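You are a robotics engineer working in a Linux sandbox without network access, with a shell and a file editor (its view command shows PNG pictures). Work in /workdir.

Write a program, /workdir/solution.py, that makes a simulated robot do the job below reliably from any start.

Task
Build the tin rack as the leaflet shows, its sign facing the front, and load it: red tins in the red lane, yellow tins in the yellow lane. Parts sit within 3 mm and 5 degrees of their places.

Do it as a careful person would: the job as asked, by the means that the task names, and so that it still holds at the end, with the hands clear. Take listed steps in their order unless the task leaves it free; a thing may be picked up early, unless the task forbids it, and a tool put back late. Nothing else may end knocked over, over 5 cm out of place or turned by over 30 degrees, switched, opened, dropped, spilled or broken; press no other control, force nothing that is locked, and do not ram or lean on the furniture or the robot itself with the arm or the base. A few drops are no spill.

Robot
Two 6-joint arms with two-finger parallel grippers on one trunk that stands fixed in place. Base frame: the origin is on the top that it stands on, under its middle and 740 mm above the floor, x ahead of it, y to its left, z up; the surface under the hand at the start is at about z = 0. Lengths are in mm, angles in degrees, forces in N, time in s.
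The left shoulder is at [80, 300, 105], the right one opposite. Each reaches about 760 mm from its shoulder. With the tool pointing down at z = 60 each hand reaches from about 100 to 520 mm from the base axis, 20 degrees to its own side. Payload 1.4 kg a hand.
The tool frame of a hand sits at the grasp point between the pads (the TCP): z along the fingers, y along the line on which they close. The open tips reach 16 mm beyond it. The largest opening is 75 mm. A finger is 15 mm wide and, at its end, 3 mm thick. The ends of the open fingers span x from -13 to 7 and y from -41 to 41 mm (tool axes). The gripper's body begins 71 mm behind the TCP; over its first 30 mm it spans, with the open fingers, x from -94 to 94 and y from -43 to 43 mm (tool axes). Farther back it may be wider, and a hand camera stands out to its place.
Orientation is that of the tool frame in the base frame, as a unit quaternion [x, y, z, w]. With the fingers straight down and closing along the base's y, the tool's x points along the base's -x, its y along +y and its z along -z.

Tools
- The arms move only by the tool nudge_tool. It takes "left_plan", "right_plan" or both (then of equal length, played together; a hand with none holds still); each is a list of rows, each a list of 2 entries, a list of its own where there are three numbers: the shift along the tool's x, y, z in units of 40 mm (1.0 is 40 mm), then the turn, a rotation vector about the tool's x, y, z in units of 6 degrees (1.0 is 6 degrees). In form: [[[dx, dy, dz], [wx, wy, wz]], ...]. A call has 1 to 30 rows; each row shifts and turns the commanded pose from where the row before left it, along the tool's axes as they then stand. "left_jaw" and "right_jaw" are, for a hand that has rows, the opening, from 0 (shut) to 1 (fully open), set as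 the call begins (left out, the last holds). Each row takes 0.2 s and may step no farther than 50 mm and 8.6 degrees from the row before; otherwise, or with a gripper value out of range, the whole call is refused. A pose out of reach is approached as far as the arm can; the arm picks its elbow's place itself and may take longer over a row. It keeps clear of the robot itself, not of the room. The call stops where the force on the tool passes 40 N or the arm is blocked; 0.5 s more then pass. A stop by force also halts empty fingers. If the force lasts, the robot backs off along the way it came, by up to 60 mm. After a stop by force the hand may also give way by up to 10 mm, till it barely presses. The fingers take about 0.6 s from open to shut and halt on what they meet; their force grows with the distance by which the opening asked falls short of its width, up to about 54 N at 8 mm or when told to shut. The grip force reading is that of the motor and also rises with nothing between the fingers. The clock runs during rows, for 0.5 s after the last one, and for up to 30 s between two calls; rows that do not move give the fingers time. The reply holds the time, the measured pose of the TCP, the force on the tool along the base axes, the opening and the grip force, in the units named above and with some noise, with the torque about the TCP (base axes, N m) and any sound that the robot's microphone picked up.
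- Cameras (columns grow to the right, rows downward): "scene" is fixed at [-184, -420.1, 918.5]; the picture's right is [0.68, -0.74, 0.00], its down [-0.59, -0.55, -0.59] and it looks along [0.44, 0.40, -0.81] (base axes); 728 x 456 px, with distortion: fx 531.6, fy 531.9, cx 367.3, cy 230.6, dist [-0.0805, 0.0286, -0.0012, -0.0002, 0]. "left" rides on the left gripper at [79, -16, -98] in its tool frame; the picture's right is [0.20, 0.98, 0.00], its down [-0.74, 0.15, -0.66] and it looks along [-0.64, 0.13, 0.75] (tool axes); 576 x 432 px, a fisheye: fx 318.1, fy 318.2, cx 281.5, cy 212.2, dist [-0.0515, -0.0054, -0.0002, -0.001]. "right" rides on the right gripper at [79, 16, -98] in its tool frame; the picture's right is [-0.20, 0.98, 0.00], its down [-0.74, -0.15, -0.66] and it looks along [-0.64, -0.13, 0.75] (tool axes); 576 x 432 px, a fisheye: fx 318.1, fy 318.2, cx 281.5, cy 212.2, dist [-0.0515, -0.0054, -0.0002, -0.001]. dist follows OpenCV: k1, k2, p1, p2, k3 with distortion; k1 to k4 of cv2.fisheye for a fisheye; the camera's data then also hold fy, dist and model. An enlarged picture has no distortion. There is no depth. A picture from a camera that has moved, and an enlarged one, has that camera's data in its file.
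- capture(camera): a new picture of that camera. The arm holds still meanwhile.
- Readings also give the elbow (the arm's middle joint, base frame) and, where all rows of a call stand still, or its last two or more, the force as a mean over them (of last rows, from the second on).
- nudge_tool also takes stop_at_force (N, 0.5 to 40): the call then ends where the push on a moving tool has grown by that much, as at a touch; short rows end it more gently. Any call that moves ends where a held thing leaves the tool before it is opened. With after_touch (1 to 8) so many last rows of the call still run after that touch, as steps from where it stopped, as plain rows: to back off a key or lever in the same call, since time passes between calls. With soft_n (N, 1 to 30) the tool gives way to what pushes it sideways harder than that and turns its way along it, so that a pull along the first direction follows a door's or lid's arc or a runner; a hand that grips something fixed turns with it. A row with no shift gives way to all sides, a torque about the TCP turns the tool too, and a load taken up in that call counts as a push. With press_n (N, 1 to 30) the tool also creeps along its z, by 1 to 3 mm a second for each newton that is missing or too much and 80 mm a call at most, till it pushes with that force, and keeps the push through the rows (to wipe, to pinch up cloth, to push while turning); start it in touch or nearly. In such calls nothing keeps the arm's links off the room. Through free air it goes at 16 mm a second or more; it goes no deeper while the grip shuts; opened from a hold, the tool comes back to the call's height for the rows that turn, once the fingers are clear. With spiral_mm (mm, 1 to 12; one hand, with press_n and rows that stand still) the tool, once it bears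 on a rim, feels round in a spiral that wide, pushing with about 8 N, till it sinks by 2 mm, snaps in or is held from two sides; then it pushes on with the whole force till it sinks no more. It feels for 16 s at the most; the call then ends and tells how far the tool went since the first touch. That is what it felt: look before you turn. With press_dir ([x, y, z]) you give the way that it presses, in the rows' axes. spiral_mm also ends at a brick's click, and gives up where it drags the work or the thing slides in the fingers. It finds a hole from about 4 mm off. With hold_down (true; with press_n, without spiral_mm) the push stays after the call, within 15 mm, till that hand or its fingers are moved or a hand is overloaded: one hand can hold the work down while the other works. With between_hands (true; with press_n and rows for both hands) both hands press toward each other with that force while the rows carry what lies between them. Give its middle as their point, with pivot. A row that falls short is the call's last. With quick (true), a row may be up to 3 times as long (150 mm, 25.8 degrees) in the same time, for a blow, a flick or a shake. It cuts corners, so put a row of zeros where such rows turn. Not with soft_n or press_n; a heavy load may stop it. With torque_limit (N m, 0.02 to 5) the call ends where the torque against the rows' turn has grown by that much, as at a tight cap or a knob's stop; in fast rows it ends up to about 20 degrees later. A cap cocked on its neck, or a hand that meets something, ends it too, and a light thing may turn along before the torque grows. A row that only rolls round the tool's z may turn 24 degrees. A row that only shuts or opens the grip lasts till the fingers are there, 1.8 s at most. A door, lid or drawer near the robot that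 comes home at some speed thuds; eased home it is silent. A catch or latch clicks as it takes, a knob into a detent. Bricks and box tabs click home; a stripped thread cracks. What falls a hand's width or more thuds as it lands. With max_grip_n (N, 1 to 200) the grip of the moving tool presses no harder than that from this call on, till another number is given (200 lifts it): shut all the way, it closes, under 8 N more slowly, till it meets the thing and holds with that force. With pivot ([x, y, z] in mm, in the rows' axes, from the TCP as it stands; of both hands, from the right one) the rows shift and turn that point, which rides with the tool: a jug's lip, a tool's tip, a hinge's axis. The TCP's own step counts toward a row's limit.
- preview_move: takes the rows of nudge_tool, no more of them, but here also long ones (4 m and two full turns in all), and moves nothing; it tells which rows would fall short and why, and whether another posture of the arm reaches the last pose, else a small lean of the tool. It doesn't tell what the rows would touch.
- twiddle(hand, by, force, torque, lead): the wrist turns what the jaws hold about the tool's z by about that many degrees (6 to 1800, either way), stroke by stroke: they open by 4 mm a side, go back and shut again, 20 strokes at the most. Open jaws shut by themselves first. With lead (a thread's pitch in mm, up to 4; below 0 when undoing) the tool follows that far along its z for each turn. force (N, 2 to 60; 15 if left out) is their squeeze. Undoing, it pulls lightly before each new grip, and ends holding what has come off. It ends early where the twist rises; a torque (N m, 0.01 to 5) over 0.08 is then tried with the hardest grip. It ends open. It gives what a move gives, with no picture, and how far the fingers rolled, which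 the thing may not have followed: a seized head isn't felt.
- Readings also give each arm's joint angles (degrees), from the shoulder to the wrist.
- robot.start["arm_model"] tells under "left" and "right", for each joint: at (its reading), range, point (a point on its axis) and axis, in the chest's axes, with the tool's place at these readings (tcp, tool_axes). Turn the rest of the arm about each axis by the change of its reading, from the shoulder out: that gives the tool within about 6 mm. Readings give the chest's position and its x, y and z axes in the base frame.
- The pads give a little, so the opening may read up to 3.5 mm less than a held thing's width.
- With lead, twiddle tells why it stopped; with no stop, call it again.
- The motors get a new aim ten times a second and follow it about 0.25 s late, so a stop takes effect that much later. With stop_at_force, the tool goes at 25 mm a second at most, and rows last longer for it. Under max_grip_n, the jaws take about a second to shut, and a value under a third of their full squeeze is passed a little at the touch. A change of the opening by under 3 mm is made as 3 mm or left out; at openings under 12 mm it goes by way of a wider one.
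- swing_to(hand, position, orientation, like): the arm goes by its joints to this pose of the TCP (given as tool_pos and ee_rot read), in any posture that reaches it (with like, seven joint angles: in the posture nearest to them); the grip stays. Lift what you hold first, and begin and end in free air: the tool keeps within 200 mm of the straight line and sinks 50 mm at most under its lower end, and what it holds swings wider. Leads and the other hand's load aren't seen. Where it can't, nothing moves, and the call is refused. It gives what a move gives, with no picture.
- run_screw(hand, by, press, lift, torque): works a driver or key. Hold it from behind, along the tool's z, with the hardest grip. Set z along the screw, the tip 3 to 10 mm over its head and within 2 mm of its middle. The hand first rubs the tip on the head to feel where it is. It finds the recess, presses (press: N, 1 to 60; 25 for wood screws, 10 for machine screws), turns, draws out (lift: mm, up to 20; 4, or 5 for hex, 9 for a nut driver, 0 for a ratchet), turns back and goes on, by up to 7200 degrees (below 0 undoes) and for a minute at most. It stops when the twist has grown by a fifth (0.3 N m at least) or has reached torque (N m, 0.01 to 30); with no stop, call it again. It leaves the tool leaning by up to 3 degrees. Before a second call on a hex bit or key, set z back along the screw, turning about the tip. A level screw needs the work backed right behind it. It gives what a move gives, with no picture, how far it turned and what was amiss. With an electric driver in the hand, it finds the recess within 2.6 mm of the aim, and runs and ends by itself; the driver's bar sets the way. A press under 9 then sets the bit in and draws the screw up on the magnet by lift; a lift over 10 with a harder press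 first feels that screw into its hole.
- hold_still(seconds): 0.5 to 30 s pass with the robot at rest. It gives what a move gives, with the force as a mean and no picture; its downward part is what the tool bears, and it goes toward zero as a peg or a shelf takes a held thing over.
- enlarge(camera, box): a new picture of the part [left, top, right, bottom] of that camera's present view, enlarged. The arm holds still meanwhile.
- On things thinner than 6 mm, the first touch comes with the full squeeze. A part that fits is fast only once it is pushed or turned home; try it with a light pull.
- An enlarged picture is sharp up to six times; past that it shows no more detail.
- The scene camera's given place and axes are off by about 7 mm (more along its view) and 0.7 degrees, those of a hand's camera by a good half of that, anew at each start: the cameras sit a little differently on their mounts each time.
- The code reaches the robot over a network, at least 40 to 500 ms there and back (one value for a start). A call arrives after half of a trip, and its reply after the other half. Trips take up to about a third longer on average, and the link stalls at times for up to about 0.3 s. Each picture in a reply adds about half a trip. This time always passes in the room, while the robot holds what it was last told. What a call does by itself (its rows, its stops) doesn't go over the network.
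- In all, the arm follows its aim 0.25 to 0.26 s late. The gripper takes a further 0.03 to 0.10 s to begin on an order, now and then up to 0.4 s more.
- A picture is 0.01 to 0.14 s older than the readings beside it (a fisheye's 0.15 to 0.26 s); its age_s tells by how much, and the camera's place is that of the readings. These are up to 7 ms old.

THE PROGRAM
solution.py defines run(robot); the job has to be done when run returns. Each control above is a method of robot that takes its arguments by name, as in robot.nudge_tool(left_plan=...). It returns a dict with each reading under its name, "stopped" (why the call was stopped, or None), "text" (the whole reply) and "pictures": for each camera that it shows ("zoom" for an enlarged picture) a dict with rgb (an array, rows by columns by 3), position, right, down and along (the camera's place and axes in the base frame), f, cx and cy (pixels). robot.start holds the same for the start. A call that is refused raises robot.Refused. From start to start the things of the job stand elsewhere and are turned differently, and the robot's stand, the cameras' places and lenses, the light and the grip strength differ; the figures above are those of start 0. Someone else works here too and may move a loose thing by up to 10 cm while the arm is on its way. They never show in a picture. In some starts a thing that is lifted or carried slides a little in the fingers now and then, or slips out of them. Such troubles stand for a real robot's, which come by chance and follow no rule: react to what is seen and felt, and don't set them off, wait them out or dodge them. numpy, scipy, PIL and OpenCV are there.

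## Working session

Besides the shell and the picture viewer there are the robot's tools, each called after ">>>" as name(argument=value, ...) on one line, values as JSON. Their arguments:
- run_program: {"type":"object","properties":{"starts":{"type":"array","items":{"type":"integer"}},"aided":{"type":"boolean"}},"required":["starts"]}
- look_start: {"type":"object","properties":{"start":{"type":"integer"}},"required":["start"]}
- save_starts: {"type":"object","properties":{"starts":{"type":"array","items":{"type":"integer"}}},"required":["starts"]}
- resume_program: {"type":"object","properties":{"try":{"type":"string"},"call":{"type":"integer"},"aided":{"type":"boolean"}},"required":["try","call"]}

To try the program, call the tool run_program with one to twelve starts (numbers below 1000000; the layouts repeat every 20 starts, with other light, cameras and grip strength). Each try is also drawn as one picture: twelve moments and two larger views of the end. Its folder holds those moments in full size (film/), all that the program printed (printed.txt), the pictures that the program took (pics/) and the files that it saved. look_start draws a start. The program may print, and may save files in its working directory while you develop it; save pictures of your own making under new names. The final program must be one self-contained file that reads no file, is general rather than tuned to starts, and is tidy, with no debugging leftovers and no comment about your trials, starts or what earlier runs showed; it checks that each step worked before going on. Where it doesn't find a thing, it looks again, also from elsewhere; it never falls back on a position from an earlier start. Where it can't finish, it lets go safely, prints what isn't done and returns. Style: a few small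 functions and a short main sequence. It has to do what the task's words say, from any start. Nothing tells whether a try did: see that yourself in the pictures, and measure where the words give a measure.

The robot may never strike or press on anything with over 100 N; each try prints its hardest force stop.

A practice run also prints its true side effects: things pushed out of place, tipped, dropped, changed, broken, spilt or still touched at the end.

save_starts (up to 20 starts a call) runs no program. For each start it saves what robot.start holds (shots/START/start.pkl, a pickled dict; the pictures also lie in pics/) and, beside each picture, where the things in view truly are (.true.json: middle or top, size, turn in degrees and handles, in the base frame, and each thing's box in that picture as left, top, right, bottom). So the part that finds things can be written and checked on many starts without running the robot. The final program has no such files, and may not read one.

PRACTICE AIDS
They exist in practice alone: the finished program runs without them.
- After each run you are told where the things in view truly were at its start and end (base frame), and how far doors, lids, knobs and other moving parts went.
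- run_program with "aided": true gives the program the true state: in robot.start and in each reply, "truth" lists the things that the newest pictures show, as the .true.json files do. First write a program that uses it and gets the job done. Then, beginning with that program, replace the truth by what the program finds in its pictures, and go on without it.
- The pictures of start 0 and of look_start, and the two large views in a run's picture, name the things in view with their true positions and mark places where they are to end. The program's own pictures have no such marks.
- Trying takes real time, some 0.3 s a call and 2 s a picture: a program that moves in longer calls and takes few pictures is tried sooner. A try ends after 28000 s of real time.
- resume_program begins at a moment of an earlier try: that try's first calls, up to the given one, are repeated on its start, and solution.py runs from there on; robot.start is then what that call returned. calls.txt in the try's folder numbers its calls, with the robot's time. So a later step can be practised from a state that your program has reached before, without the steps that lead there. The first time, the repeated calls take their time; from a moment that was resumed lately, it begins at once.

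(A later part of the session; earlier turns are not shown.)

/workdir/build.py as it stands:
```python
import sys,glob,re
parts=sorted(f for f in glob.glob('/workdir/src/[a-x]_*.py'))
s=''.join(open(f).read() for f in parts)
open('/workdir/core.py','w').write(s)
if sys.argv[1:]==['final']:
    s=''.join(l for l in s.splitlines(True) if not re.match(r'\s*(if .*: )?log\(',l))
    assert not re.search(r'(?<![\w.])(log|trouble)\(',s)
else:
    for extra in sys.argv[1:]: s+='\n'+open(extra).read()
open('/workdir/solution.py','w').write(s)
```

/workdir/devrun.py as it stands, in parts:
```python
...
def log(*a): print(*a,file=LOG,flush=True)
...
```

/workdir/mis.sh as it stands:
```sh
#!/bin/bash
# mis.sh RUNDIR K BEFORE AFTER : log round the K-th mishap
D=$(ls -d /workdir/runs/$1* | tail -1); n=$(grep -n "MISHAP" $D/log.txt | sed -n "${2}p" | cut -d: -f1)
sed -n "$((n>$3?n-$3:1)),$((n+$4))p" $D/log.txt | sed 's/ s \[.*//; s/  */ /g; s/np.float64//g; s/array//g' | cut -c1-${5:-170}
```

>>> run_program(starts=[110,114,117,92,93,94,95,96,97,98,99,100])

```text
start 110: the program ran to its end; ended at 822 s after 549 calls; force stops 0; side effects: none; picture: runs/046_start110/film.png
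truly, at the start (base frame, mm): tin rack base middle [323.0, 0.0, 11.0], turned -83.0 degrees; lane wall middle [342.0, 420.0, 51.0], turned -89.0 degrees; lane wall middle [343.0, 374.0, 51.0], turned -89.0 degrees; lane wall middle [344.0, 328.0, 51.0], turned -89.0 degrees; cross bar middle [344.0, 282.0, 27.0], turned 1.0 degrees; cross bar middle [345.0, 236.0, 27.0], turned 1.0 degrees; lane ramp middle [314.0, -375.0, 25.0], turned -95.0 degrees; lane ramp middle [346.0, -490.0, 22.0], turned 172.0 degrees; tomato paste tin middle [241.0, -187.0, 36.0], turned -100.0 degrees; tomato paste tin middle [329.0, -194.0, 36.0], turned -100.0 degrees; tomato paste tin middle [416.0, -201.0, 36.0], turned -100.0 degrees; chilli paste tin middle [233.0, -287.0, 36.0], turned -100.0 degrees; chilli paste tin middle [321.0, -294.0, 36.0], turned -100.0 degrees; chilli paste tin middle [408.0, -301.0, 36.0], turned -101.0 degrees; rack sign middle [346.0, 190.0, 27.0], turned 1.0 degrees; plywood parts board middle [344.0, 305.0, 15.0], turned -89.0 degrees
truly, at the end (base frame, mm): tin rack base middle [323.0, 0.0, 11.0], turned -83.0 degrees; lane wall middle [343.0, -78.0, 54.0], turned -83.0 degrees; lane wall middle [333.0, 2.0, 54.0], turned -83.0 degrees; lane wall middle [323.0, 81.0, 54.0], turned -83.0 degrees; cross bar middle [424.0, 13.0, 85.0], turned -83.0 degrees; cross bar middle [241.0, -10.0, 61.0], turned -83.0 degrees; lane ramp middle [325.0, 41.0, 31.0], turned -83.0 degrees; lane ramp middle [335.0, -38.0, 31.0], turned -83.0 degrees; tomato paste tin middle [370.0, 47.0, 70.0], turned 7.0 degrees; tomato paste tin middle [318.0, 40.0, 65.0], turned 7.0 degrees; tomato paste tin middle [265.0, 35.0, 59.0], turned 7.0 degrees; chilli paste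 tin middle [380.0, -31.0, 70.0], turned 7.0 degrees; chilli paste tin middle [328.0, -40.0, 65.0], turned 7.0 degrees; chilli paste tin middle [275.0, -47.0, 59.0], turned 7.0 degrees; rack sign middle [213.0, -13.0, 29.0], turned -83.0 degrees; plywood parts board middle [344.0, 305.0, 15.0], turned -89.0 degrees
done, real 1553

start 114: the program ran to its end; ended at 1070 s after 689 calls; force stops 0; side effects: none; picture: runs/046_start114/film.png
truly, at the start (base frame, mm): tin rack base middle [359.0, -20.0, 11.0], turned -87.0 degrees; lane wall middle [332.0, 381.0, 51.0], turned -97.0 degrees; lane wall middle [327.0, 335.0, 51.0], turned -97.0 degrees; lane wall middle [321.0, 289.0, 51.0], turned -97.0 degrees; cross bar middle [316.0, 244.0, 27.0], turned -7.0 degrees; cross bar middle [310.0, 198.0, 27.0], turned -7.0 degrees; lane ramp middle [605.0, -347.0, 16.0], turned 63.0 degrees; lane ramp middle [292.0, -474.0, 25.0], turned 84.0 degrees; tomato paste tin middle [230.0, -244.0, 36.0], turned -76.0 degrees; tomato paste tin middle [317.0, -233.0, 36.0], turned -76.0 degrees; tomato paste tin middle [404.0, -221.0, 36.0], turned -76.0 degrees; chilli paste tin middle [243.0, -344.0, 36.0], turned -76.0 degrees; chilli paste tin middle [330.0, -332.0, 36.0], turned -76.0 degrees; chilli paste tin middle [417.0, -320.0, 36.0], turned -76.0 degrees; rack sign middle [305.0, 152.0, 27.0], turned -7.0 degrees; plywood parts board middle [318.0, 266.0, 15.0], turned -97.0 degrees
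truly, at the end (base frame, mm): tin rack base middle [359.0, -20.0, 11.0], turned -87.0 degrees; lane wall middle [373.0, -100.0, 54.0], turned -87.0 degrees; lane wall middle [368.0, -20.0, 54.0], turned -87.0 degrees; lane wall middle [364.0, 60.0, 54.0], turned -87.0 degrees; cross bar middle [460.0, -15.0, 85.0], turned -87.0 degrees; cross bar middle [276.0, -25.0, 61.0], turned -87.0 degrees; lane ramp middle [362.0, 21.0, 31.0], turned -87.0 degrees; lane ramp middle [368.0, -59.0, 31.0], turned -87.0 degrees; tomato paste tin middle [408.0, 24.0, 70.0], turned 3.0 degrees; tomato paste tin middle [356.0, 21.0, 65.0], turned 3.0 degrees; tomato paste tin middle [303.0, 18.0, 59.0], turned 3.0 degrees; chilli paste tin middle [413.0, -58.0, 70.0], turned 3.0 degrees; chilli paste tin middle [360.0, -60.0, 65.0], turned 3.0 degrees; chilli paste tin middle [308.0, -63.0, 59.0], turned 3.0 degrees; rack sign middle [247.0, -26.0, 29.0], turned -87.0 degrees; plywood parts board middle [318.0, 267.0, 15.0], turned -97.0 degrees
  step 6 call 366 the cross bar is not where it was
done, real 2187

start 117: the program ran to its end; ended at 777 s after 518 calls; force stops 0; side effects: none; picture: runs/046_start117/film.png
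truly, at the start (base frame, mm): tin rack base middle [350.0, 41.0, 11.0], turned -96.0 degrees; lane wall middle [306.0, 429.0, 51.0], turned -87.0 degrees; lane wall middle [308.0, 383.0, 51.0], turned -87.0 degrees; lane wall middle [310.0, 337.0, 51.0], turned -87.0 degrees; cross bar middle [312.0, 291.0, 27.0], turned 3.0 degrees; cross bar middle [314.0, 245.0, 27.0], turned 3.0 degrees; lane ramp middle [250.0, -404.0, 25.0], turned -156.0 degrees; lane ramp middle [354.0, -453.0, 23.0], turned 165.0 degrees; tomato paste tin middle [226.0, -168.0, 36.0], turned -79.0 degrees; tomato paste tin middle [314.0, -163.0, 36.0], turned -79.0 degrees; tomato paste tin middle [402.0, -158.0, 36.0], turned -79.0 degrees; chilli paste tin middle [232.0, -268.0, 36.0], turned -79.0 degrees; chilli paste tin middle [320.0, -263.0, 36.0], turned -78.0 degrees; chilli paste tin middle [408.0, -257.0, 36.0], turned -80.0 degrees; rack sign middle [317.0, 199.0, 27.0], turned 3.0 degrees; tin board middle [321.0, -276.0, 9.0], turned -87.0 degrees
truly, at the end (base frame, mm): tin rack base middle [350.0, 41.0, 11.0], turned -96.0 degrees; lane wall middle [350.0, -41.0, 54.0], turned -96.0 degrees; lane wall middle [359.0, 39.0, 54.0], turned -96.0 degrees; lane wall middle [368.0, 119.0, 54.0], turned -96.0 degrees; cross bar middle [451.0, 29.0, 85.0], turned -96.0 degrees; cross bar middle [267.0, 49.0, 61.0], turned -96.0 degrees; lane ramp middle [360.0, 80.0, 31.0], turned -97.0 degrees; lane ramp middle [352.0, 0.0, 31.0], turned -96.0 degrees; tomato paste tin middle [406.0, 76.0, 70.0], turned -6.0 degrees; tomato paste tin middle [353.0, 81.0, 65.0], turned -6.0 degrees; tomato paste tin middle [301.0, 87.0, 59.0], turned -6.0 degrees; chilli paste tin middle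 [397.0, -4.0, 70.0], turned -6.0 degrees; chilli paste tin middle [345.0, 3.0, 65.0], turned -6.0 degrees; chilli paste tin middle [292.0, 8.0, 59.0], turned -6.0 degrees; rack sign middle [238.0, 54.0, 29.0], turned -96.0 degrees; tin board middle [321.0, -276.0, 9.0], turned -87.0 degrees
done, real 1450

start 92: the program ran to its end; ended at 866 s after 540 calls; force stops 0; side effects: none; picture: runs/046_start92/film.png
truly, at the start (base frame, mm): tin rack base middle [295.0, 117.0, 11.0], turned -94.0 degrees; lane wall middle [275.0, 528.0, 51.0], turned -84.0 degrees; lane wall middle [280.0, 482.0, 51.0], turned -84.0 degrees; lane wall middle [285.0, 436.0, 51.0], turned -84.0 degrees; cross bar middle [290.0, 390.0, 27.0], turned 6.0 degrees; cross bar middle [295.0, 345.0, 27.0], turned 6.0 degrees; lane ramp middle [540.0, -306.0, 16.0], turned 107.0 degrees; lane ramp middle [270.0, -385.0, 16.0], turned 70.0 degrees; tomato paste tin middle [189.0, -49.0, 36.0], turned -91.0 degrees; tomato paste tin middle [277.0, -51.0, 36.0], turned -91.0 degrees; tomato paste tin middle [365.0, -54.0, 36.0], turned -92.0 degrees; chilli paste tin middle [187.0, -149.0, 36.0], turned -91.0 degrees; chilli paste tin middle [275.0, -151.0, 36.0], turned -91.0 degrees; chilli paste tin middle [363.0, -154.0, 36.0], turned -92.0 degrees; rack sign middle [300.0, 299.0, 27.0], turned 6.0 degrees; plywood parts board middle [287.0, 413.0, 15.0], turned -84.0 degrees
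truly, at the end (base frame, mm): tin rack base middle [295.0, 117.0, 11.0], turned -94.0 degrees; lane wall middle [299.0, 36.0, 54.0], turned -94.0 degrees; lane wall middle [305.0, 116.0, 54.0], turned -94.0 degrees; lane wall middle [310.0, 196.0, 54.0], turned -94.0 degrees; cross bar middle [396.0, 110.0, 85.0], turned 86.0 degrees; cross bar middle [212.0, 122.0, 61.0], turned -94.0 degrees; lane ramp middle [299.0, 77.0, 31.0], turned -94.0 degrees; lane ramp middle [304.0, 156.0, 31.0], turned -94.0 degrees; tomato paste tin middle [350.0, 154.0, 70.0], turned -4.0 degrees; tomato paste tin middle [297.0, 155.0, 65.0], turned -4.0 degrees; tomato paste tin middle [244.0, 159.0, 59.0], turned -4.0 degrees; chilli paste tin middle [344.0, 75.0, 70.0], turned -4.0 degrees; chilli paste tin middle [292.0, 78.0, 65.0], turned -4.0 degrees; chilli paste tin middle [239.0, 81.0, 59.0], turned -4.0 degrees; rack sign middle [184.0, 124.0, 29.0], turned -94.0 degrees; plywood parts board middle [287.0, 414.0, 15.0], turned -84.0 degrees
done, real 1651

start 93: the program ran to its end; ended at 738 s after 494 calls; force stops 0; side effects: none; picture: runs/046_start93/film.png
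truly, at the start (base frame, mm): tin rack base middle [269.0, 31.0, 11.0], turned -87.0 degrees; lane wall middle [297.0, 422.0, 51.0], turned -94.0 degrees; lane wall middle [294.0, 376.0, 51.0], turned -94.0 degrees; lane wall middle [291.0, 331.0, 51.0], turned -94.0 degrees; cross bar middle [288.0, 285.0, 27.0], turned -4.0 degrees; cross bar middle [285.0, 239.0, 27.0], turned -4.0 degrees; lane ramp middle [298.0, -335.0, 25.0], turned -91.0 degrees; lane ramp middle [234.0, -488.0, 16.0], turned -108.0 degrees; tomato paste tin middle [213.0, -153.0, 36.0], turned -92.0 degrees; tomato paste tin middle [301.0, -154.0, 36.0], turned -92.0 degrees; tomato paste tin middle [389.0, -156.0, 36.0], turned -92.0 degrees; chilli paste tin middle [211.0, -253.0, 36.0], turned -92.0 degrees; chilli paste tin middle [299.0, -254.0, 36.0], turned -91.0 degrees; chilli paste tin middle [387.0, -256.0, 36.0], turned -92.0 degrees; rack sign middle [282.0, 193.0, 27.0], turned -4.0 degrees; tin board middle [299.0, -267.0, 9.0], turned -91.0 degrees
truly, at the end (base frame, mm): tin rack base middle [269.0, 31.0, 11.0], turned -87.0 degrees; lane wall middle [283.0, -49.0, 54.0], turned -87.0 degrees; lane wall middle [278.0, 31.0, 54.0], turned -87.0 degrees; lane wall middle [274.0, 111.0, 54.0], turned -87.0 degrees; cross bar middle [370.0, 36.0, 85.0], turned -87.0 degrees; cross bar middle [186.0, 26.0, 61.0], turned -87.0 degrees; lane ramp middle [273.0, 71.0, 31.0], turned -87.0 degrees; lane ramp middle [277.0, -9.0, 31.0], turned -87.0 degrees; tomato paste tin middle [318.0, 75.0, 70.0], turned 3.0 degrees; tomato paste tin middle [266.0, 71.0, 65.0], turned 3.0 degrees; tomato paste tin middle [213.0, 68.0, 59.0], turned 3.0 degrees; chilli paste tin middle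 [323.0, -4.0, 70.0], turned 3.0 degrees; chilli paste tin middle [270.0, -7.0, 65.0], turned 3.0 degrees; chilli paste tin middle [218.0, -14.0, 59.0], turned 3.0 degrees; rack sign middle [158.0, 24.0, 29.0], turned -87.0 degrees; tin board middle [299.0, -267.0, 9.0], turned -91.0 degrees
done, real 1416

start 94: the program ran to its end; ended at 975 s after 616 calls; force stops 0; side effects: none; picture: runs/046_start94/film.png
truly, at the start (base frame, mm): tin rack base middle [359.0, -20.0, 11.0], turned -87.0 degrees; lane wall middle [332.0, 381.0, 51.0], turned -97.0 degrees; lane wall middle [327.0, 335.0, 51.0], turned -97.0 degrees; lane wall middle [321.0, 289.0, 51.0], turned -97.0 degrees; cross bar middle [316.0, 244.0, 27.0], turned -7.0 degrees; cross bar middle [310.0, 198.0, 27.0], turned -7.0 degrees; lane ramp middle [605.0, -347.0, 16.0], turned 63.0 degrees; lane ramp middle [292.0, -474.0, 25.0], turned 84.0 degrees; tomato paste tin middle [230.0, -244.0, 36.0], turned -76.0 degrees; tomato paste tin middle [317.0, -233.0, 36.0], turned -76.0 degrees; tomato paste tin middle [404.0, -221.0, 36.0], turned -76.0 degrees; chilli paste tin middle [243.0, -344.0, 36.0], turned -76.0 degrees; chilli paste tin middle [330.0, -332.0, 36.0], turned -76.0 degrees; chilli paste tin middle [417.0, -320.0, 36.0], turned -76.0 degrees; rack sign middle [305.0, 152.0, 27.0], turned -7.0 degrees; plywood parts board middle [318.0, 266.0, 15.0], turned -97.0 degrees
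truly, at the end (base frame, mm): tin rack base middle [359.0, -20.0, 11.0], turned -87.0 degrees; lane wall middle [373.0, -100.0, 54.0], turned -87.0 degrees; lane wall middle [368.0, -19.0, 54.0], turned -87.0 degrees; lane wall middle [364.0, 60.0, 54.0], turned -87.0 degrees; cross bar middle [460.0, -14.0, 85.0], turned -87.0 degrees; cross bar middle [276.0, -25.0, 61.0], turned -87.0 degrees; lane ramp middle [363.0, 20.0, 31.0], turned -87.0 degrees; lane ramp middle [367.0, -59.0, 31.0], turned -87.0 degrees; tomato paste tin middle [408.0, 21.0, 70.0], turned 3.0 degrees; tomato paste tin middle [356.0, 21.0, 65.0], turned 3.0 degrees; tomato paste tin middle [303.0, 18.0, 59.0], turned 3.0 degrees; chilli paste tin middle [413.0, -55.0, 70.0], turned 3.0 degrees; chilli paste tin middle [360.0, -59.0, 65.0], turned 3.0 degrees; chilli paste tin middle [308.0, -62.0, 59.0], turned 3.0 degrees; rack sign middle [247.0, -27.0, 29.0], turned -87.0 degrees; plywood parts board middle [319.0, 267.0, 15.0], turned -97.0 degrees
done, real 1885

start 95: the program ran to its end; ended at 888 s after 541 calls; force stops 0; side effects: none; picture: runs/046_start95/film.png
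truly, at the start (base frame, mm): tin rack base middle [295.0, 28.0, 11.0], turned 5.0 degrees; lane wall middle [345.0, 425.0, 51.0], turned -90.0 degrees; lane wall middle [345.0, 379.0, 51.0], turned -90.0 degrees; lane wall middle [345.0, 333.0, 51.0], turned -90.0 degrees; cross bar middle [345.0, 287.0, 27.0], turned 0.0 degrees; cross bar middle [345.0, 241.0, 27.0], turned 0.0 degrees; lane ramp middle [345.0, -338.0, 25.0], turned -90.0 degrees; lane ramp middle [469.0, -447.0, 23.0], turned -30.0 degrees; tomato paste tin middle [257.0, -157.0, 36.0], turned -105.0 degrees; tomato paste tin middle [345.0, -157.0, 36.0], turned -106.0 degrees; tomato paste tin middle [433.0, -157.0, 36.0], turned -106.0 degrees; chilli paste tin middle [257.0, -257.0, 36.0], turned -105.0 degrees; chilli paste tin middle [345.0, -257.0, 36.0], turned -105.0 degrees; chilli paste tin middle [433.0, -257.0, 36.0], turned -106.0 degrees; rack sign middle [345.0, 195.0, 27.0], turned 0.0 degrees; plywood parts board middle [345.0, 310.0, 15.0], turned -90.0 degrees
truly, at the end (base frame, mm): tin rack base middle [305.0, 45.0, 11.0], turned -90.0 degrees; lane wall middle [315.0, -35.0, 54.0], turned -90.0 degrees; lane wall middle [315.0, 46.0, 54.0], turned -90.0 degrees; lane wall middle [314.0, 125.0, 54.0], turned -90.0 degrees; cross bar middle [407.0, 46.0, 85.0], turned -90.0 degrees; cross bar middle [222.0, 45.0, 61.0], turned -90.0 degrees; lane ramp middle [312.0, 85.0, 31.0], turned -90.0 degrees; lane ramp middle [311.0, 5.0, 31.0], turned -90.0 degrees; tomato paste tin middle [357.0, 87.0, 70.0], turned 0.0 degrees; tomato paste tin middle [304.0, 86.0, 65.0], turned 0.0 degrees; tomato paste tin middle [252.0, 86.0, 59.0], turned 0.0 degrees; chilli paste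 tin middle [357.0, 8.0, 70.0], turned 0.0 degrees; chilli paste tin middle [305.0, 7.0, 65.0], turned 0.0 degrees; chilli paste tin middle [252.0, 6.0, 59.0], turned 0.0 degrees; rack sign middle [194.0, 44.0, 29.0], turned -90.0 degrees; plywood parts board middle [345.0, 311.0, 15.0], turned -90.0 degrees
done, real 1598

start 96: the program ran to its end; ended at 732 s after 532 calls; force stops 0; side effects: none; picture: runs/046_start96/film.png
truly, at the start (base frame, mm): tin rack base middle [319.0, 102.0, 11.0], turned -86.0 degrees; lane wall middle [309.0, 519.0, 51.0], turned -81.0 degrees; lane wall middle [316.0, 473.0, 51.0], turned -81.0 degrees; lane wall middle [324.0, 428.0, 51.0], turned -81.0 degrees; cross bar middle [331.0, 382.0, 27.0], turned 9.0 degrees; cross bar middle [338.0, 337.0, 27.0], turned 9.0 degrees; lane ramp middle [339.0, -251.0, 25.0], turned -89.0 degrees; lane ramp middle [270.0, -366.0, 22.0], turned -136.0 degrees; tomato paste tin middle [248.0, -72.0, 36.0], turned -84.0 degrees; tomato paste tin middle [335.0, -70.0, 36.0], turned -84.0 degrees; tomato paste tin middle [423.0, -69.0, 36.0], turned -84.0 degrees; chilli paste tin middle [249.0, -172.0, 36.0], turned -84.0 degrees; chilli paste tin middle [337.0, -170.0, 36.0], turned -83.0 degrees; chilli paste tin middle [425.0, -169.0, 36.0], turned -84.0 degrees; rack sign middle [345.0, 291.0, 27.0], turned 9.0 degrees; plywood parts board middle [327.0, 405.0, 15.0], turned -81.0 degrees
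truly, at the end (base frame, mm): tin rack base middle [319.0, 102.0, 11.0], turned -86.0 degrees; lane wall middle [334.0, 22.0, 54.0], turned -86.0 degrees; lane wall middle [329.0, 102.0, 54.0], turned -86.0 degrees; lane wall middle [324.0, 182.0, 54.0], turned -86.0 degrees; cross bar middle [421.0, 108.0, 85.0], turned -86.0 degrees; cross bar middle [236.0, 96.0, 61.0], turned -86.0 degrees; lane ramp middle [323.0, 142.0, 31.0], turned -87.0 degrees; lane ramp middle [328.0, 62.0, 31.0], turned -87.0 degrees; tomato paste tin middle [368.0, 146.0, 70.0], turned 4.0 degrees; tomato paste tin middle [316.0, 143.0, 65.0], turned 4.0 degrees; tomato paste tin middle [263.0, 137.0, 59.0], turned 4.0 degrees; chilli paste tin middle [373.0, 67.0, 70.0], turned 4.0 degrees; chilli paste tin middle [321.0, 63.0, 65.0], turned 4.0 degrees; chilli paste tin middle [268.0, 60.0, 59.0], turned 4.0 degrees; rack sign middle [207.0, 94.0, 29.0], turned -86.0 degrees; plywood parts board middle [327.0, 405.0, 15.0], turned -81.0 degrees
done, real 1390

start 97: the program ran to its end; ended at 974 s after 502 calls; force stops 0; side effects: none; picture: runs/046_start97/film.png
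truly, at the start (base frame, mm): tin rack base middle [350.0, 41.0, 11.0], turned -96.0 degrees; lane wall middle [306.0, 429.0, 51.0], turned -87.0 degrees; lane wall middle [308.0, 383.0, 51.0], turned -87.0 degrees; lane wall middle [310.0, 337.0, 51.0], turned -87.0 degrees; cross bar middle [312.0, 291.0, 27.0], turned 3.0 degrees; cross bar middle [314.0, 245.0, 27.0], turned 3.0 degrees; lane ramp middle [250.0, -404.0, 25.0], turned -156.0 degrees; lane ramp middle [354.0, -453.0, 23.0], turned 165.0 degrees; tomato paste tin middle [226.0, -168.0, 36.0], turned -79.0 degrees; tomato paste tin middle [314.0, -163.0, 36.0], turned -79.0 degrees; tomato paste tin middle [402.0, -158.0, 36.0], turned -79.0 degrees; chilli paste tin middle [232.0, -268.0, 36.0], turned -79.0 degrees; chilli paste tin middle [320.0, -263.0, 36.0], turned -78.0 degrees; chilli paste tin middle [408.0, -257.0, 36.0], turned -80.0 degrees; rack sign middle [317.0, 199.0, 27.0], turned 3.0 degrees; tin board middle [321.0, -276.0, 9.0], turned -87.0 degrees
truly, at the end (base frame, mm): tin rack base middle [350.0, 41.0, 11.0], turned -96.0 degrees; lane wall middle [351.0, -40.0, 54.0], turned -96.0 degrees; lane wall middle [359.0, 40.0, 54.0], turned -96.0 degrees; lane wall middle [368.0, 119.0, 54.0], turned -96.0 degrees; cross bar middle [451.0, 30.0, 85.0], turned 84.0 degrees; cross bar middle [267.0, 50.0, 61.0], turned -96.0 degrees; lane ramp middle [360.0, 79.0, 31.0], turned -96.0 degrees; lane ramp middle [352.0, 0.0, 31.0], turned -96.0 degrees; tomato paste tin middle [406.0, 75.0, 70.0], turned -6.0 degrees; tomato paste tin middle [353.0, 81.0, 65.0], turned -6.0 degrees; tomato paste tin middle [301.0, 86.0, 59.0], turned -6.0 degrees; chilli paste tin middle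 [397.0, -3.0, 70.0], turned -6.0 degrees; chilli paste tin middle [345.0, 3.0, 65.0], turned -6.0 degrees; chilli paste tin middle [292.0, 8.0, 59.0], turned -6.0 degrees; rack sign middle [238.0, 53.0, 29.0], turned -96.0 degrees; tin board middle [321.0, -276.0, 9.0], turned -87.0 degrees
  step 4 call 179 the wall is not where it was
done, real 1691

start 98: the program ran to its end; ended at 820 s after 518 calls; force stops 0; side effects: none; picture: runs/046_start98/film.png
truly, at the start (base frame, mm): tin rack base middle [349.0, 35.0, 11.0], turned -82.0 degrees; lane wall middle [345.0, 425.0, 51.0], turned -90.0 degrees; lane wall middle [345.0, 379.0, 51.0], turned -90.0 degrees; lane wall middle [345.0, 333.0, 51.0], turned -90.0 degrees; cross bar middle [345.0, 287.0, 27.0], turned 0.0 degrees; cross bar middle [345.0, 241.0, 27.0], turned 0.0 degrees; lane ramp middle [334.0, -355.0, 25.0], turned -90.0 degrees; lane ramp middle [460.0, -455.0, 23.0], turned 66.0 degrees; tomato paste tin middle [244.0, -174.0, 36.0], turned -101.0 degrees; tomato paste tin middle [332.0, -174.0, 36.0], turned -101.0 degrees; tomato paste tin middle [420.0, -173.0, 36.0], turned -101.0 degrees; chilli paste tin middle [245.0, -274.0, 36.0], turned -101.0 degrees; chilli paste tin middle [333.0, -274.0, 36.0], turned -101.0 degrees; chilli paste tin middle [421.0, -273.0, 36.0], turned -102.0 degrees; rack sign middle [345.0, 195.0, 27.0], turned 0.0 degrees; plywood parts board middle [345.0, 310.0, 15.0], turned -90.0 degrees
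truly, at the end (base frame, mm): tin rack base middle [349.0, 35.0, 11.0], turned -82.0 degrees; lane wall middle [369.0, -42.0, 54.0], turned -82.0 degrees; lane wall middle [358.0, 37.0, 54.0], turned -82.0 degrees; lane wall middle [347.0, 116.0, 54.0], turned -82.0 degrees; cross bar middle [449.0, 50.0, 85.0], turned -82.0 degrees; cross bar middle [267.0, 24.0, 61.0], turned -82.0 degrees; lane ramp middle [349.0, 75.0, 31.0], turned -82.0 degrees; lane ramp middle [360.0, -4.0, 31.0], turned -82.0 degrees; tomato paste tin middle [395.0, 82.0, 70.0], turned 8.0 degrees; tomato paste tin middle [342.0, 76.0, 65.0], turned 8.0 degrees; tomato paste tin middle [291.0, 67.0, 59.0], turned 8.0 degrees; chilli paste tin middle [405.0, 4.0, 70.0], turned 8.0 degrees; chilli paste tin middle [353.0, -4.0, 65.0], turned 8.0 degrees; chilli paste tin middle [301.0, -13.0, 59.0], turned 8.0 degrees; rack sign middle [238.0, 20.0, 29.0], turned -82.0 degrees; plywood parts board middle [345.0, 311.0, 15.0], turned -90.0 degrees
done, real 1413

start 99: the program ran to its end; ended at 783 s after 553 calls; force stops 0; side effects: none; picture: runs/046_start99/film.png
truly, at the start (base frame, mm): tin rack base middle [330.0, 139.0, 11.0], turned -89.0 degrees; lane wall middle [307.0, 524.0, 51.0], turned -95.0 degrees; lane wall middle [303.0, 478.0, 51.0], turned -95.0 degrees; lane wall middle [299.0, 432.0, 51.0], turned -95.0 degrees; cross bar middle [296.0, 386.0, 27.0], turned -5.0 degrees; cross bar middle [292.0, 340.0, 27.0], turned -5.0 degrees; lane ramp middle [322.0, -233.0, 25.0], turned -97.0 degrees; lane ramp middle [386.0, -351.0, 23.0], turned 40.0 degrees; tomato paste tin middle [256.0, -43.0, 36.0], turned -104.0 degrees; tomato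 paste tin middle [343.0, -53.0, 36.0], turned -104.0 degrees; tomato paste tin middle [431.0, -63.0, 36.0], turned -104.0 degrees; chilli paste tin middle [244.0, -142.0, 36.0], turned -104.0 degrees; chilli paste tin middle [332.0, -152.0, 36.0], turned -103.0 degrees; chilli paste tin middle [419.0, -163.0, 36.0], turned -104.0 degrees; rack sign middle [288.0, 295.0, 27.0], turned -5.0 degrees; tin board middle [330.0, -165.0, 9.0], turned -97.0 degrees
truly, at the end (base frame, mm): tin rack base middle [330.0, 139.0, 11.0], turned -89.0 degrees; lane wall middle [341.0, 59.0, 54.0], turned -89.0 degrees; lane wall middle [340.0, 139.0, 54.0], turned -89.0 degrees; lane wall middle [339.0, 219.0, 54.0], turned -89.0 degrees; cross bar middle [432.0, 140.0, 85.0], turned -89.0 degrees; cross bar middle [247.0, 138.0, 61.0], turned -89.0 degrees; lane ramp middle [336.0, 179.0, 31.0], turned -89.0 degrees; lane ramp middle [337.0, 99.0, 31.0], turned -89.0 degrees; tomato paste tin middle [382.0, 180.0, 70.0], turned 1.0 degrees; tomato paste tin middle [329.0, 179.0, 65.0], turned 1.0 degrees; tomato paste tin middle [276.0, 178.0, 59.0], turned 1.0 degrees; chilli paste tin middle [383.0, 102.0, 70.0], turned 1.0 degrees; chilli paste tin middle [330.0, 101.0, 65.0], turned 1.0 degrees; chilli paste tin middle [277.0, 99.0, 59.0], turned 1.0 degrees; rack sign middle [219.0, 138.0, 29.0], turned -89.0 degrees; tin board middle [330.0, -165.0, 9.0], turned -97.0 degrees
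  step 8 call 342 the red tin has turned in the fingers
done, real 1459

start 100: the program ran to its end; ended at 832 s after 518 calls; force stops 0; side effects: none; picture: runs/046_start100/film.png
truly, at the start (base frame, mm): tin rack base middle [318.0, 66.0, 11.0], turned -94.0 degrees; lane wall middle [310.0, 468.0, 51.0], turned -99.0 degrees; lane wall middle [303.0, 423.0, 51.0], turned -99.0 degrees; lane wall middle [296.0, 377.0, 51.0], turned -99.0 degrees; cross bar middle [289.0, 332.0, 27.0], turned -9.0 degrees; cross bar middle [282.0, 286.0, 27.0], turned -9.0 degrees; lane ramp middle [279.0, -310.0, 25.0], turned 80.0 degrees; lane ramp middle [317.0, -409.0, 25.0], turned 47.0 degrees; tomato paste tin middle [255.0, -119.0, 36.0], turned -101.0 degrees; tomato paste tin middle [341.0, -137.0, 36.0], turned -101.0 degrees; tomato paste tin middle [428.0, -155.0, 36.0], turned -101.0 degrees; chilli paste tin middle [235.0, -217.0, 36.0], turned -101.0 degrees; chilli paste tin middle [321.0, -235.0, 36.0], turned -101.0 degrees; chilli paste tin middle [407.0, -253.0, 36.0], turned -101.0 degrees; rack sign middle [275.0, 241.0, 27.0], turned -9.0 degrees; tin board middle [318.0, -248.0, 9.0], turned -102.0 degrees
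truly, at the end (base frame, mm): tin rack base middle [318.0, 66.0, 11.0], turned -94.0 degrees; lane wall middle [322.0, -15.0, 54.0], turned -94.0 degrees; lane wall middle [328.0, 65.0, 54.0], turned -94.0 degrees; lane wall middle [334.0, 144.0, 54.0], turned -94.0 degrees; cross bar middle [420.0, 58.0, 85.0], turned 86.0 degrees; cross bar middle [236.0, 71.0, 61.0], turned -94.0 degrees; lane ramp middle [322.0, 25.0, 31.0], turned -94.0 degrees; lane ramp middle [328.0, 104.0, 31.0], turned -94.0 degrees; tomato paste tin middle [373.0, 102.0, 70.0], turned -4.0 degrees; tomato paste tin middle [320.0, 104.0, 65.0], turned -4.0 degrees; tomato paste tin middle [268.0, 108.0, 59.0], turned -4.0 degrees; chilli paste tin middle [367.0, 23.0, 70.0], turned -4.0 degrees; chilli paste tin middle [315.0, 26.0, 65.0], turned -4.0 degrees; chilli paste tin middle [262.0, 30.0, 59.0], turned -4.0 degrees; rack sign middle [207.0, 74.0, 29.0], turned -94.0 degrees; tin board middle [318.0, -248.0, 9.0], turned -102.0 degrees
done, real 1541
```

```bash
cd /workdir; cat > pecks.sh <<'E'
for r in runs/$1*; do echo -n "$(basename $r): "; awk '/== checkpoint/{k=$3} /^entry/{n[k]++} END{for(i=0;i<14;i++){s=0; for(j in n){split(j,a,"m"); if(a[1]==i) s+=n[j]}; printf "%d ", s}; print ""}' $r/log.txt; done
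E
bash pecks.sh 046; cat runs/046_start97/printed.txt; bash mis.sh 046_start97 1 22 40; echo; bash mis.sh 046_start114 1 14 24
```

```text
046_start100: 1 1 1 1 1 1 1 1 1 1 1 1 1 1 
046_start110: 1 1 1 1 1 3 1 1 1 1 1 1 1 1 
046_start114: 1 1 1 1 1 3 1 5 1 1 1 1 1 1 
046_start117: 1 1 1 1 1 1 1 1 1 1 1 1 1 1 
046_start92: 1 1 1 1 1 1 1 1 1 1 3 1 1 1 
046_start93: 1 1 1 1 1 1 1 1 1 1 1 1 1 1 
046_start94: 1 1 1 1 1 1 1 1 1 1 1 1 1 1 
046_start95: 1 1 1 1 1 1 1 2 1 1 1 1 1 1 
046_start96: 3 1 1 1 1 1 1 1 1 1 1 1 1 1 
046_start97: 1 1 1 1 1 1 1 1 1 1 1 1 1 1 
046_start98: 1 1 1 1 1 1 1 1 1 1 1 1 1 1 
046_start99: 1 1 1 1 1 1 1 1 2 1 1 1 1 1 
  step 4 call 179 the wall is not where it was
done, real 1691
 o082 r wall 0.88/0.66/128 d [-0.78 0.07 0.44 0.04 0.05 -0.01]
 o083 l wall 1.00/1.00/45 d [ 0.02 -0.02 -0.15 0.01 -0.03 0.02]
seen [-0.07 -0.22 -0.99 0.01 0.02 -0.1 ] -1.0
#169 308s l 3 {'left_jaw': 0.2} p [358.6 31.7 57.2] f [ 2. -1. 1.] q [38 36 72 69 88 33] g 16.0 
#170 310s l 5 p [357.3 31.4 111.6] f [-3. 3. -2.] q [38 36 60 81 88 33] g 16.0 
 o084 r base 0.99/0.73/321 d [ 0.02 0.05 0.04 -0.01 -0.01 0.02]
 o085 l base 1.00/1.00/234 d [ 0.9 -0.67 -0.82 -0.08 -0.08 -0.15]
 o086 r wall 0.94/0.83/183 d [ 0.06 0.28 0.14 0.08 -0.18 -0.18]
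 o087 l wall 0.98/0.92/94 d [ 0.01 0.04 -0.01 -0.07 0.05 0.09]
home? True [ 0.01 0.08 -0.87 0.04 -0.11 -0.2 ] 0.4 -0.7
home? True [ 0.01 0.08 -0.87 0.04 -0.11 -0.2 ] 0.4 -0.7
== checkpoint 4 call 172 real 418 {'nudg': 165, 'prev': 20, 'capt': 89, 'enla': 35}
home? True [-95.39 461.57 -3.49 -0.01 -0.07 8.85] 487.5 -3.4
grip wall 1.0 [ 5. 0. 41.55] [ 0.09 0. -1. ] [0. 1. 0.] [80. 9.5 13. 0. 0. 90. ] left
watch 2.54 [ 47.53 -60.91 138.31 45.76 -5.17 71.3 ]
#174 316s r 11 {'right_jaw': 1.0} p [ 240.6 -185.7 203.3] f [1. 0. 2.] q [ 47 -61 138 45 95 -71] g 75.0 
#176 320s l 15 {'left_jaw': 0.4} p [306.5 428.8 112.3] f [2. 1. 0.] q [-27 4 102 67 86 -22] g 28.0 
 o088 l wall 0.80/0.18/145 d [-1.92 4.58 0.03 0.15 0.09 -0.14]
 o088 l wall 0.80/0.18/145 d [-1.92 4.58 0.03 0.15 0.09 -0.14]
#178 324s l 5 p [308.9 436.2 74.6] f [-0. -0. 1.] q [-28 6 109 58 86 -23] g 28.0 
 o089 l wall 0.65/0.14/131 d [-0.77 -0.28 -0.24 0.02 0.11 0.04]
 o089 l wall 0.65/0.14/131 d [-0.77 -0.28 -0.24 0.02 0.11 0.04]
MISHAP the wall is not where it was
== checkpoint 4m1 call 179 real 431 {'nudg': 170, 'prev': 21, 'capt': 93, 'enla': 35}
#181 331s r 20 p [ 326.8 -303.6 171.5] f [-2. 1. -1.] q [-2 8 85 85 88 1] g 75.0 
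#183 336s l 18 {'left_jaw': 1.0} p [238. 418.1 213.8] f [ 0. 2. -0.] q [-63 -20 107 81 64 52] g 75.0 
 o090 l wall 0.93/0.52/191 d [ 1.5 0.27 0.37 0.44 -0.01 0.05]
home? True [-95.84 467.15 -3.73 0.34 -0.13 8.93] 493.1 -3.5
grip wall 1.0 [ 5. 0. 41.55] [ 0.09 0. -1. ] [0. 1. 0.] [80. 9.5 13. 0. 0. 90. ] left
watch 3.26 [ 31.62 -38.81 121.69 61.36 22.57 43.47]
#186 372s r 15 {'right_jaw': 1.0} p [ 214.9 -163.7 187. ] f [ 2. -0. 2.] q [ 31 -39 122 61 67 -43] g 75.0 
#188 376s l 17 {'left_jaw': 0.4} p [305. 436.9 108.7] f [-3. -0. -1.] q [-28 4 103 66 86 -23] g 27.8 
 o091 l wall 0.75/0.38/97 d [-0.57 -2.01 -0.91 0.06 0.18 -0.35]
#190 380s l 5 p [309.1 433.1 72.1] f [-1. -1. 0.] q [-27 6 109 58 86 -22] g 27.8 
 o092 l wall 0.86/0.55/138 d [-2.18 -1.03 -0.54 0.03 0.31 -0.01]
#192 382s l 3 p [307.8 432.8 50.7] f [-1. 0. 2.] q [-27 7 113 53 87 -22] g 27.8 
#193 384s l 3 {'left_jaw': 0.0} p [307.8 433.4 50.6] f [0. 1. 0.] q [-27 7 113 53 87 -22] g 5.2 
#194 386s l 3 p [306.6 433.7 68.8] f [-0. -0. -2.] q [-27 6 110 58 87 -22] g 5.2 
rise [-1.56 0.08 17.99]
#195 387s l 4 p [307. 433.8 96.6] f [-0. 0. -3.] q [-27 6 104 64 87 -22] g 5.2 
#197 393s l 19 p [355.7 -44. 96. ] f [-3. 4. -2.] q [47 44 50 78 93 43] g 5.0 
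 o093 r base 0.98/0.88/348 d [-0.26 0.57 -0.12 -0.19 0.02 -0.11]
 o094 l base 0.94/0.45/158 d [ 5.87 2.52 1.35 0.74 -0.76 -0.26]
 o095 r wall 0.84/0.61/190 d [ 7.9 -0.61 2.54 -0.28 -0.09 0.03]
 o096 l wall 1.00/1.00/68 d [ 0.12 0.45 -0.14 -0. -0.04 -0.07]
#200 398s l 5 p [351.3 -49.1 77.2] f [ 1. -2. -1.] q [48 42 56 72 94 43] g 5.0 
hover 0.83 [-0.03 0.23 -0.16 0.14 0.18 -0.1 ]
#201 400s l 5 p [351.6 -49.1 77.8] f [ 2. 0. -1.] q [48 42 57 72 93 43] g 5.0 
hover 0.78 [ 0.06 0.08 -0.03 -0.01 0. -0.18]
 o097 r base 0.94/0.87/335 d [ 0.03 -0.01 -0.06 -0.03 -0.01 0.01]
 o098 l base 0.92/0.47/135 d [ 1.48 1.44 1.55 0.33 -0.32 -0.06]
 o099 r wall 0.89/0.57/188 d [ 0.72 -0.18 0.01 -0.05 -0.1 -0.07]
 o100 l wall 1.00/1.00/68 d [-0.04 -0.07 0.21 -0.08 0.01 0.02]
change 1.12
#204 404s l 5 p [351.8 -49.5 79.1] f [ 3. -2. 1.] q [48 42 57 72 93 44] g 5.0 
hover 1.37 [ 0.15 0.08 -0.03 -0.11 -0.08 0.17]
#205 406s l 5 p [351.2 -50.2 77.6] f [ 3. -2. 1.] q [48 42 56 72 93 44] g 5.0 
hover 1.21 [ 0.02 0.35 -0.14 -0.1 -0.09 -0.04]
#206 408s l 5 p [350.8 -48.5 80.3] f [ 3. -3. 1.] q [48 42 57 72 93 43] g 5.0 
hover 1.34 [ 0.06 -0.26 0.27 -0.07 0.06 -0.21]
#207 410s l 5 p [350.6 -50.7 80.7] f [ 3. -3. 1.] q [48 42 56 72 93 44] g 5.0 
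hover 1.33 [-0.11 0.1 -0.43 0.2 0.01 0.07]
entry (0, 0) [ 5.59 -1.37 11.74 -0.12 -3.14 -0.03] lean -0.0

 o157 l wall 0.94/0.78/115 d [-0.17 -0.01 0.17 -0.04 0.05 -0.01]
 o158 r cross bar 0.97/0.96/121 d [ 0.44 0.09 -3.14 0.06 0.09 -0.08]
 o159 l cross bar 0.80/0.50/107 d [ 0.32 -0.56 0.2 -0.21 -0.01 0.04]
home? True [-0.08 -0.21 -0.54 0.55 -0.27 -0.21] 0.9 -0.1
home? True [-0.08 -0.21 -0.54 0.55 -0.27 -0.21] 0.9 -0.1
== checkpoint 6 call 361 real 927 {'nudg': 463, 'prev': 38, 'capt': 177, 'enla': 85}
home? True [-222.56 47.38 -35.21 0.14 0.03 80.24] 337.9 -35.3
grip cross bar 0.87 [-26. 0. 31.] [ 0. 0. -1.] [0. 1. 0.] [ 0. -82.5 44.2 0. 0. 0. ] left
watch 2.85 [ -8.37 -20.7 104.51 80.26 38.17 65.16]
#363 546s l 14 {'left_jaw': 0.4} p [287.4 197.8 100.7] f [ 2. -1. 0.] q [ 23 1 109 66 92 15] g 28.0 
 o160 l cross bar 0.93/0.62/133 d [-1.78 -0.89 -1.15 -0.01 0.26 -0.3 ]
#365 548s l 5 p [287.8 197.3 62.2] f [0. 0. 2.] q [ 23 3 115 58 92 14] g 28.0 
 o161 l cross bar 0.79/0.05/144 d [ 2.88 -0.94 0.12 0.1 -0.33 -0.12]
 o161 l cross bar 0.79/0.05/144 d [ 2.88 -0.94 0.12 0.1 -0.33 -0.12]
MISHAP the cross bar is not where it was
== checkpoint 6m1 call 366 real 943 {'nudg': 470, 'prev': 40, 'capt': 183, 'enla': 85}
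#368 552s r 12 p [ 335.9 -302. 169.6] f [-3. -0. -1.] q [-1 10 84 85 88 -1] g 75.0 
#370 555s l 8 {'left_jaw': 1.0} p [260.2 235.7 199.1] f [-1. 0. -1.] q [ -2 -16 104 81 74 32] g 75.0 
 o162 l cross bar 0.98/0.91/108 d [ 0.73 0.23 0.12 -0.01 0. 0.08]
home? True [-221.58 47.15 -35.07 0.08 -0.05 80.05] 336.6 -35.2
grip cross bar 0.75 [-26. 0. 31.] [ 0. 0. -1.] [0. 1. 0.] [ 0. -82.5 44.2 0. 0. 0. ] left
watch 3.74 [ -2.36 -15.16 104.97 78.65 41.77 40.79]
#373 559s r 10 {'right_jaw': 1.0} p [ 272.4 -219.5 201.8] f [1. 0. 2.] q [ -2 -15 104 78 48 -40] g 75.0 
#375 562s l 8 {'left_jaw': 0.4} p [287.1 197.4 102.8] f [ 1. -1. 2.] q [ 23 2 107 68 92 15] g 27.7 
 o163 l cross bar 0.93/0.68/120 d [-1.33 -1.53 -1.03 0.02 0.18 -0.42]
#377 564s l 5 p [288.5 194.5 61.3] f [-0. 0. 1.] q [ 24 4 115 58 92 14] g 27.7 
 o164 l cross bar 0.89/0.42/152 d [-0.45 -0.42 -0.46 0.09 -0.01 0.02]
#379 566s l 3 p [287.1 196.4 42.2] f [ 0. -0. 1.] q [ 24 4 119 53 93 15] g 27.7 
#380 567s l 3 {'left_jaw': 0.0} p [287.2 196.1 42.5] f [ 0. -0. 0.] q [ 24 4 119 53 92 15] g 5.0 
#381 568s l 3 p [285.9 197. 64.1] f [-1. 0. -1.] q [ 23 2 116 58 92 15] g 5.0 
rise [-1.15 0.74 21.41]
#382 570s l 4 p [285.9 196.2 91.4] f [-1. 1. -1.] q [ 24 1 110 65 92 15] g 5.0 
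#384 574s l 15 p [271.2 -13.8 132. ] f [-2. 3. -2.] q [ 60 30 65 82 92 -29] g 5.0 
 o165 r base 0.98/0.90/296 d [ 2.27 0.94 -0.33 0.02 -0.19 -0.33]
 o165 r wall 0.95/0.90/92 d [ 0.13 0.05 -0.19 0. 0.05 0.01]
 o165 r wall 0.99/0.92/120 d [ 0.12 0.28 -0.39 0.17 0.06 0.05]
 o165 r wall 0.99/0.99/182 d [ 0.07 0.25 -0.33 0.17 0.01 0.05]
 o166 l base 0.99/0.80/244 d [ 0.74 -1.2 2.61 -0.1 -0.35 -0.11]
 o166 l wall 0.92/0.88/158 d [ 0.15 -0.06 0.02 -0.2 0.1 0.05]
```

```bash
cd /workdir && D=runs/046_start99; n=$(grep -n MISHAP $D/log.txt | head -1 | cut -d: -f1); sed -n "$((n-45)),$((n+60))p" $D/log.txt | grep -E "^(grip|entry|felt|seen|lag|change|MISHAP|home|SYNC)|tin" | sed 's/ s \[.*//; s/  */ /g' | cut -c1-130 | head -40; D=runs/046_start114;  a=$(grep -n "== checkpoint 7 " $D/log.txt | cut -d: -f1); b=$(grep -n "== checkpoint 8 " $D/log.txt | cut -d: -f1); sed -n "$a,${b}p" $D/log.txt | grep -E "^(grip|entry|felt|seen|MISHAP|home|SYNC)" | sed 's/  */ /g' | cut -c1-130
```

```text
 o177 r red tin 0.87/0.77/107 d [ 2.54 -0.3 -0.67 -0.03 3.65 -0.38]
 o178 r red tin 0.93/0.86/107 d [ 0.06 -0.03 0.02 -0.01 0.05 0.03]
change 4.64
 o179 r red tin 0.88/0.77/106 d [-0.01 -0.02 -0.03 -0.01 0. -0. ]
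change 0.54
entry (0, 0) [ 0.41 1.75 11.68 -0.16 11.79 -2. ] lean 0.3
lag 14.1 14.1 2.4
felt [-5.89 7.72 37.26 1.18 2.6 -0.62] 40.2
MISHAP the red tin has turned in the fingers
home? True [ 1.5 19.07 66.93 10.93 2.14 -0.75] 24.5 73.1
lag 3.7 3.7 1.8
lag 3.5 6.0 2.8
lag 3.3 8.4 1.9
lag 3.2 10.8 4.5
lag 2.2 12.3 3.4
 o180 r red tin 0.94/0.83/109 d [-0.24 -0.98 1.54 -0.14 0.06 -0.78]
home? True [244.09 153.09 -24.29 -0.72 -0.26 172.25] 375.1 -24.5
grip red tin 0.85 [ 0. 0. -2.5] [-0.42 0. -0.91] [ 0. -1. 0.] [-40. -31. 63.8 10. 0. 0. ] right
 o181 r red tin 0.99/0.96/112 d [-0.71 -0.07 -1.33 0.11 -0.36 -0.09]
 o182 r red tin 0.89/0.80/107 d [ 0.85 2.88 -0.28 0.05 0.29 0.2 ]
 o183 r red tin 0.91/0.82/104 d [ 0.56 -0.46 0.09 -0.01 -0.08 -0.36]
 o184 r red tin 0.87/0.67/105 d [ 0.02 0.06 -0.15 0.01 -0.27 -0.05]
change 2.15
entry (0, 0) [ 0.4 1.83 12.42 0.11 11.62 -2. ] lean 0.3
home? True [-176.36 68.58 -3.94 0.19 -0.03 80.02] 272.2 -4.2
grip sign 0.62 [-16. 0. 31.] [ 0. 0. -1.] [0. 1. 0.] [ 0. -111.85 13. 0. 0. 0. ] left
entry (0, 0) [ 5.68 -1.46 10.56 0.06 -5.18 -0.17] lean 0.0
felt [ 5.51 -0.73 14.28 0.15 -4.95 -0.34] 20.3
entry (1.5, 1.2) [ 5.06 1.47 13.25 -0.23 -5.08 -0.13] lean 0.0
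felt [ 6.23 1.72 12.99 0.37 -4.36 -0.31] 18.3
entry (-1.5, -1.2) [ 4.21 -0.58 12.58 0. -4.84 -0.11] lean 0.0
felt [ 2.23 -2.05 13.23 0.34 -4.54 -0.45] 18.8
entry (1.5, -1.2) [ 6.8 -0.17 14.06 -0.29 -5.31 0.08] lean 0.0
felt [ 6.12 -2.35 13.51 0.22 -4.67 -0.43] 19.2
entry (-1.5, 1.2) [ 5.23 2.74 13.7 0.02 -5.35 0.2 ] lean 0.0
felt [ 1.05 -0.39 1.18 0.07 -0.58 -0.37] 1.9
seen [-0.44 -0.19 -1.06 -0.13 -0.46 -0.38] -0.5
home? True [-0.12 -2.59 -2.26 0.68 -0.34 -0.16] 3.2 -1.8
home? True [-0.12 -2.59 -2.26 0.68 -0.34 -0.16] 3.2 -1.8
```

```bash
cd /workdir && cp -r src src_v8 && python3 build.py final && cat > lint.py <<'E'
import ast,collections
s=open('solution.py').read(); t=ast.parse(s)
loads=collections.Counter(n.id for n in ast.walk(t) if isinstance(n,ast.Name) and isinstance(n.ctx,ast.Load))
attrs=collections.Counter(n.attr for n in ast.walk(t) if isinstance(n,ast.Attribute) and isinstance(n.ctx,ast.Load))
for n in t.body:
    names=[n.name] if isinstance(n,(ast.FunctionDef,ast.ClassDef)) else [x.id for x in ast.walk(n) if isinstance(x,ast.Name) and isinstance(x.ctx,ast.Store)] if isinstance(n,ast.Assign) else [a.asname or a.name for a in n.names] if isinstance(n,(ast.Import,ast.ImportFrom)) else []
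    for x in names:
        if not loads[x]: print('unused global',x)
for f in ast.walk(t):
    if isinstance(f,ast.ClassDef):
        for m in f.body:
            if isinstance(m,ast.FunctionDef) and not attrs[m.name] and m.name[0]!='_': print('unused method',m.name)
    if isinstance(f,ast.FunctionDef):
        st={x.id for x in ast.walk(f) if isinstance(x,ast.Name) and isinstance(x.ctx,ast.Store)}|{a.arg for a in f.args.args}
        ld={x.id for x in ast.walk(f) if isinstance(x,ast.Name) and isinstance(x.ctx,ast.Load)}
        if st-ld-{'_','self'}: print('unused in',f.name,st-ld-{'_','self'})
        if f.end_lineno-f.lineno>24: print('long',f.name,f.end_lineno-f.lineno+1)
for x in {n.attr for n in ast.walk(t) if isinstance(n,ast.Attribute) and isinstance(n.ctx,ast.Store)}:
    if not attrs[x]: print('unused attr',x)
L=s.splitlines(); print(len(L),'lines; >120:',sum(len(l)>120 for l in L),'>130:',sum(len(l)>130 for l in L))
E
python3 lint.py; grep -n ".\{121,\}" src/*.py | grep -v "log(" | wc -l
```

```text
unused global run
long routes 31
long pick 28
long watch 33
1652 lines; >120: 51 >130: 18
51
```

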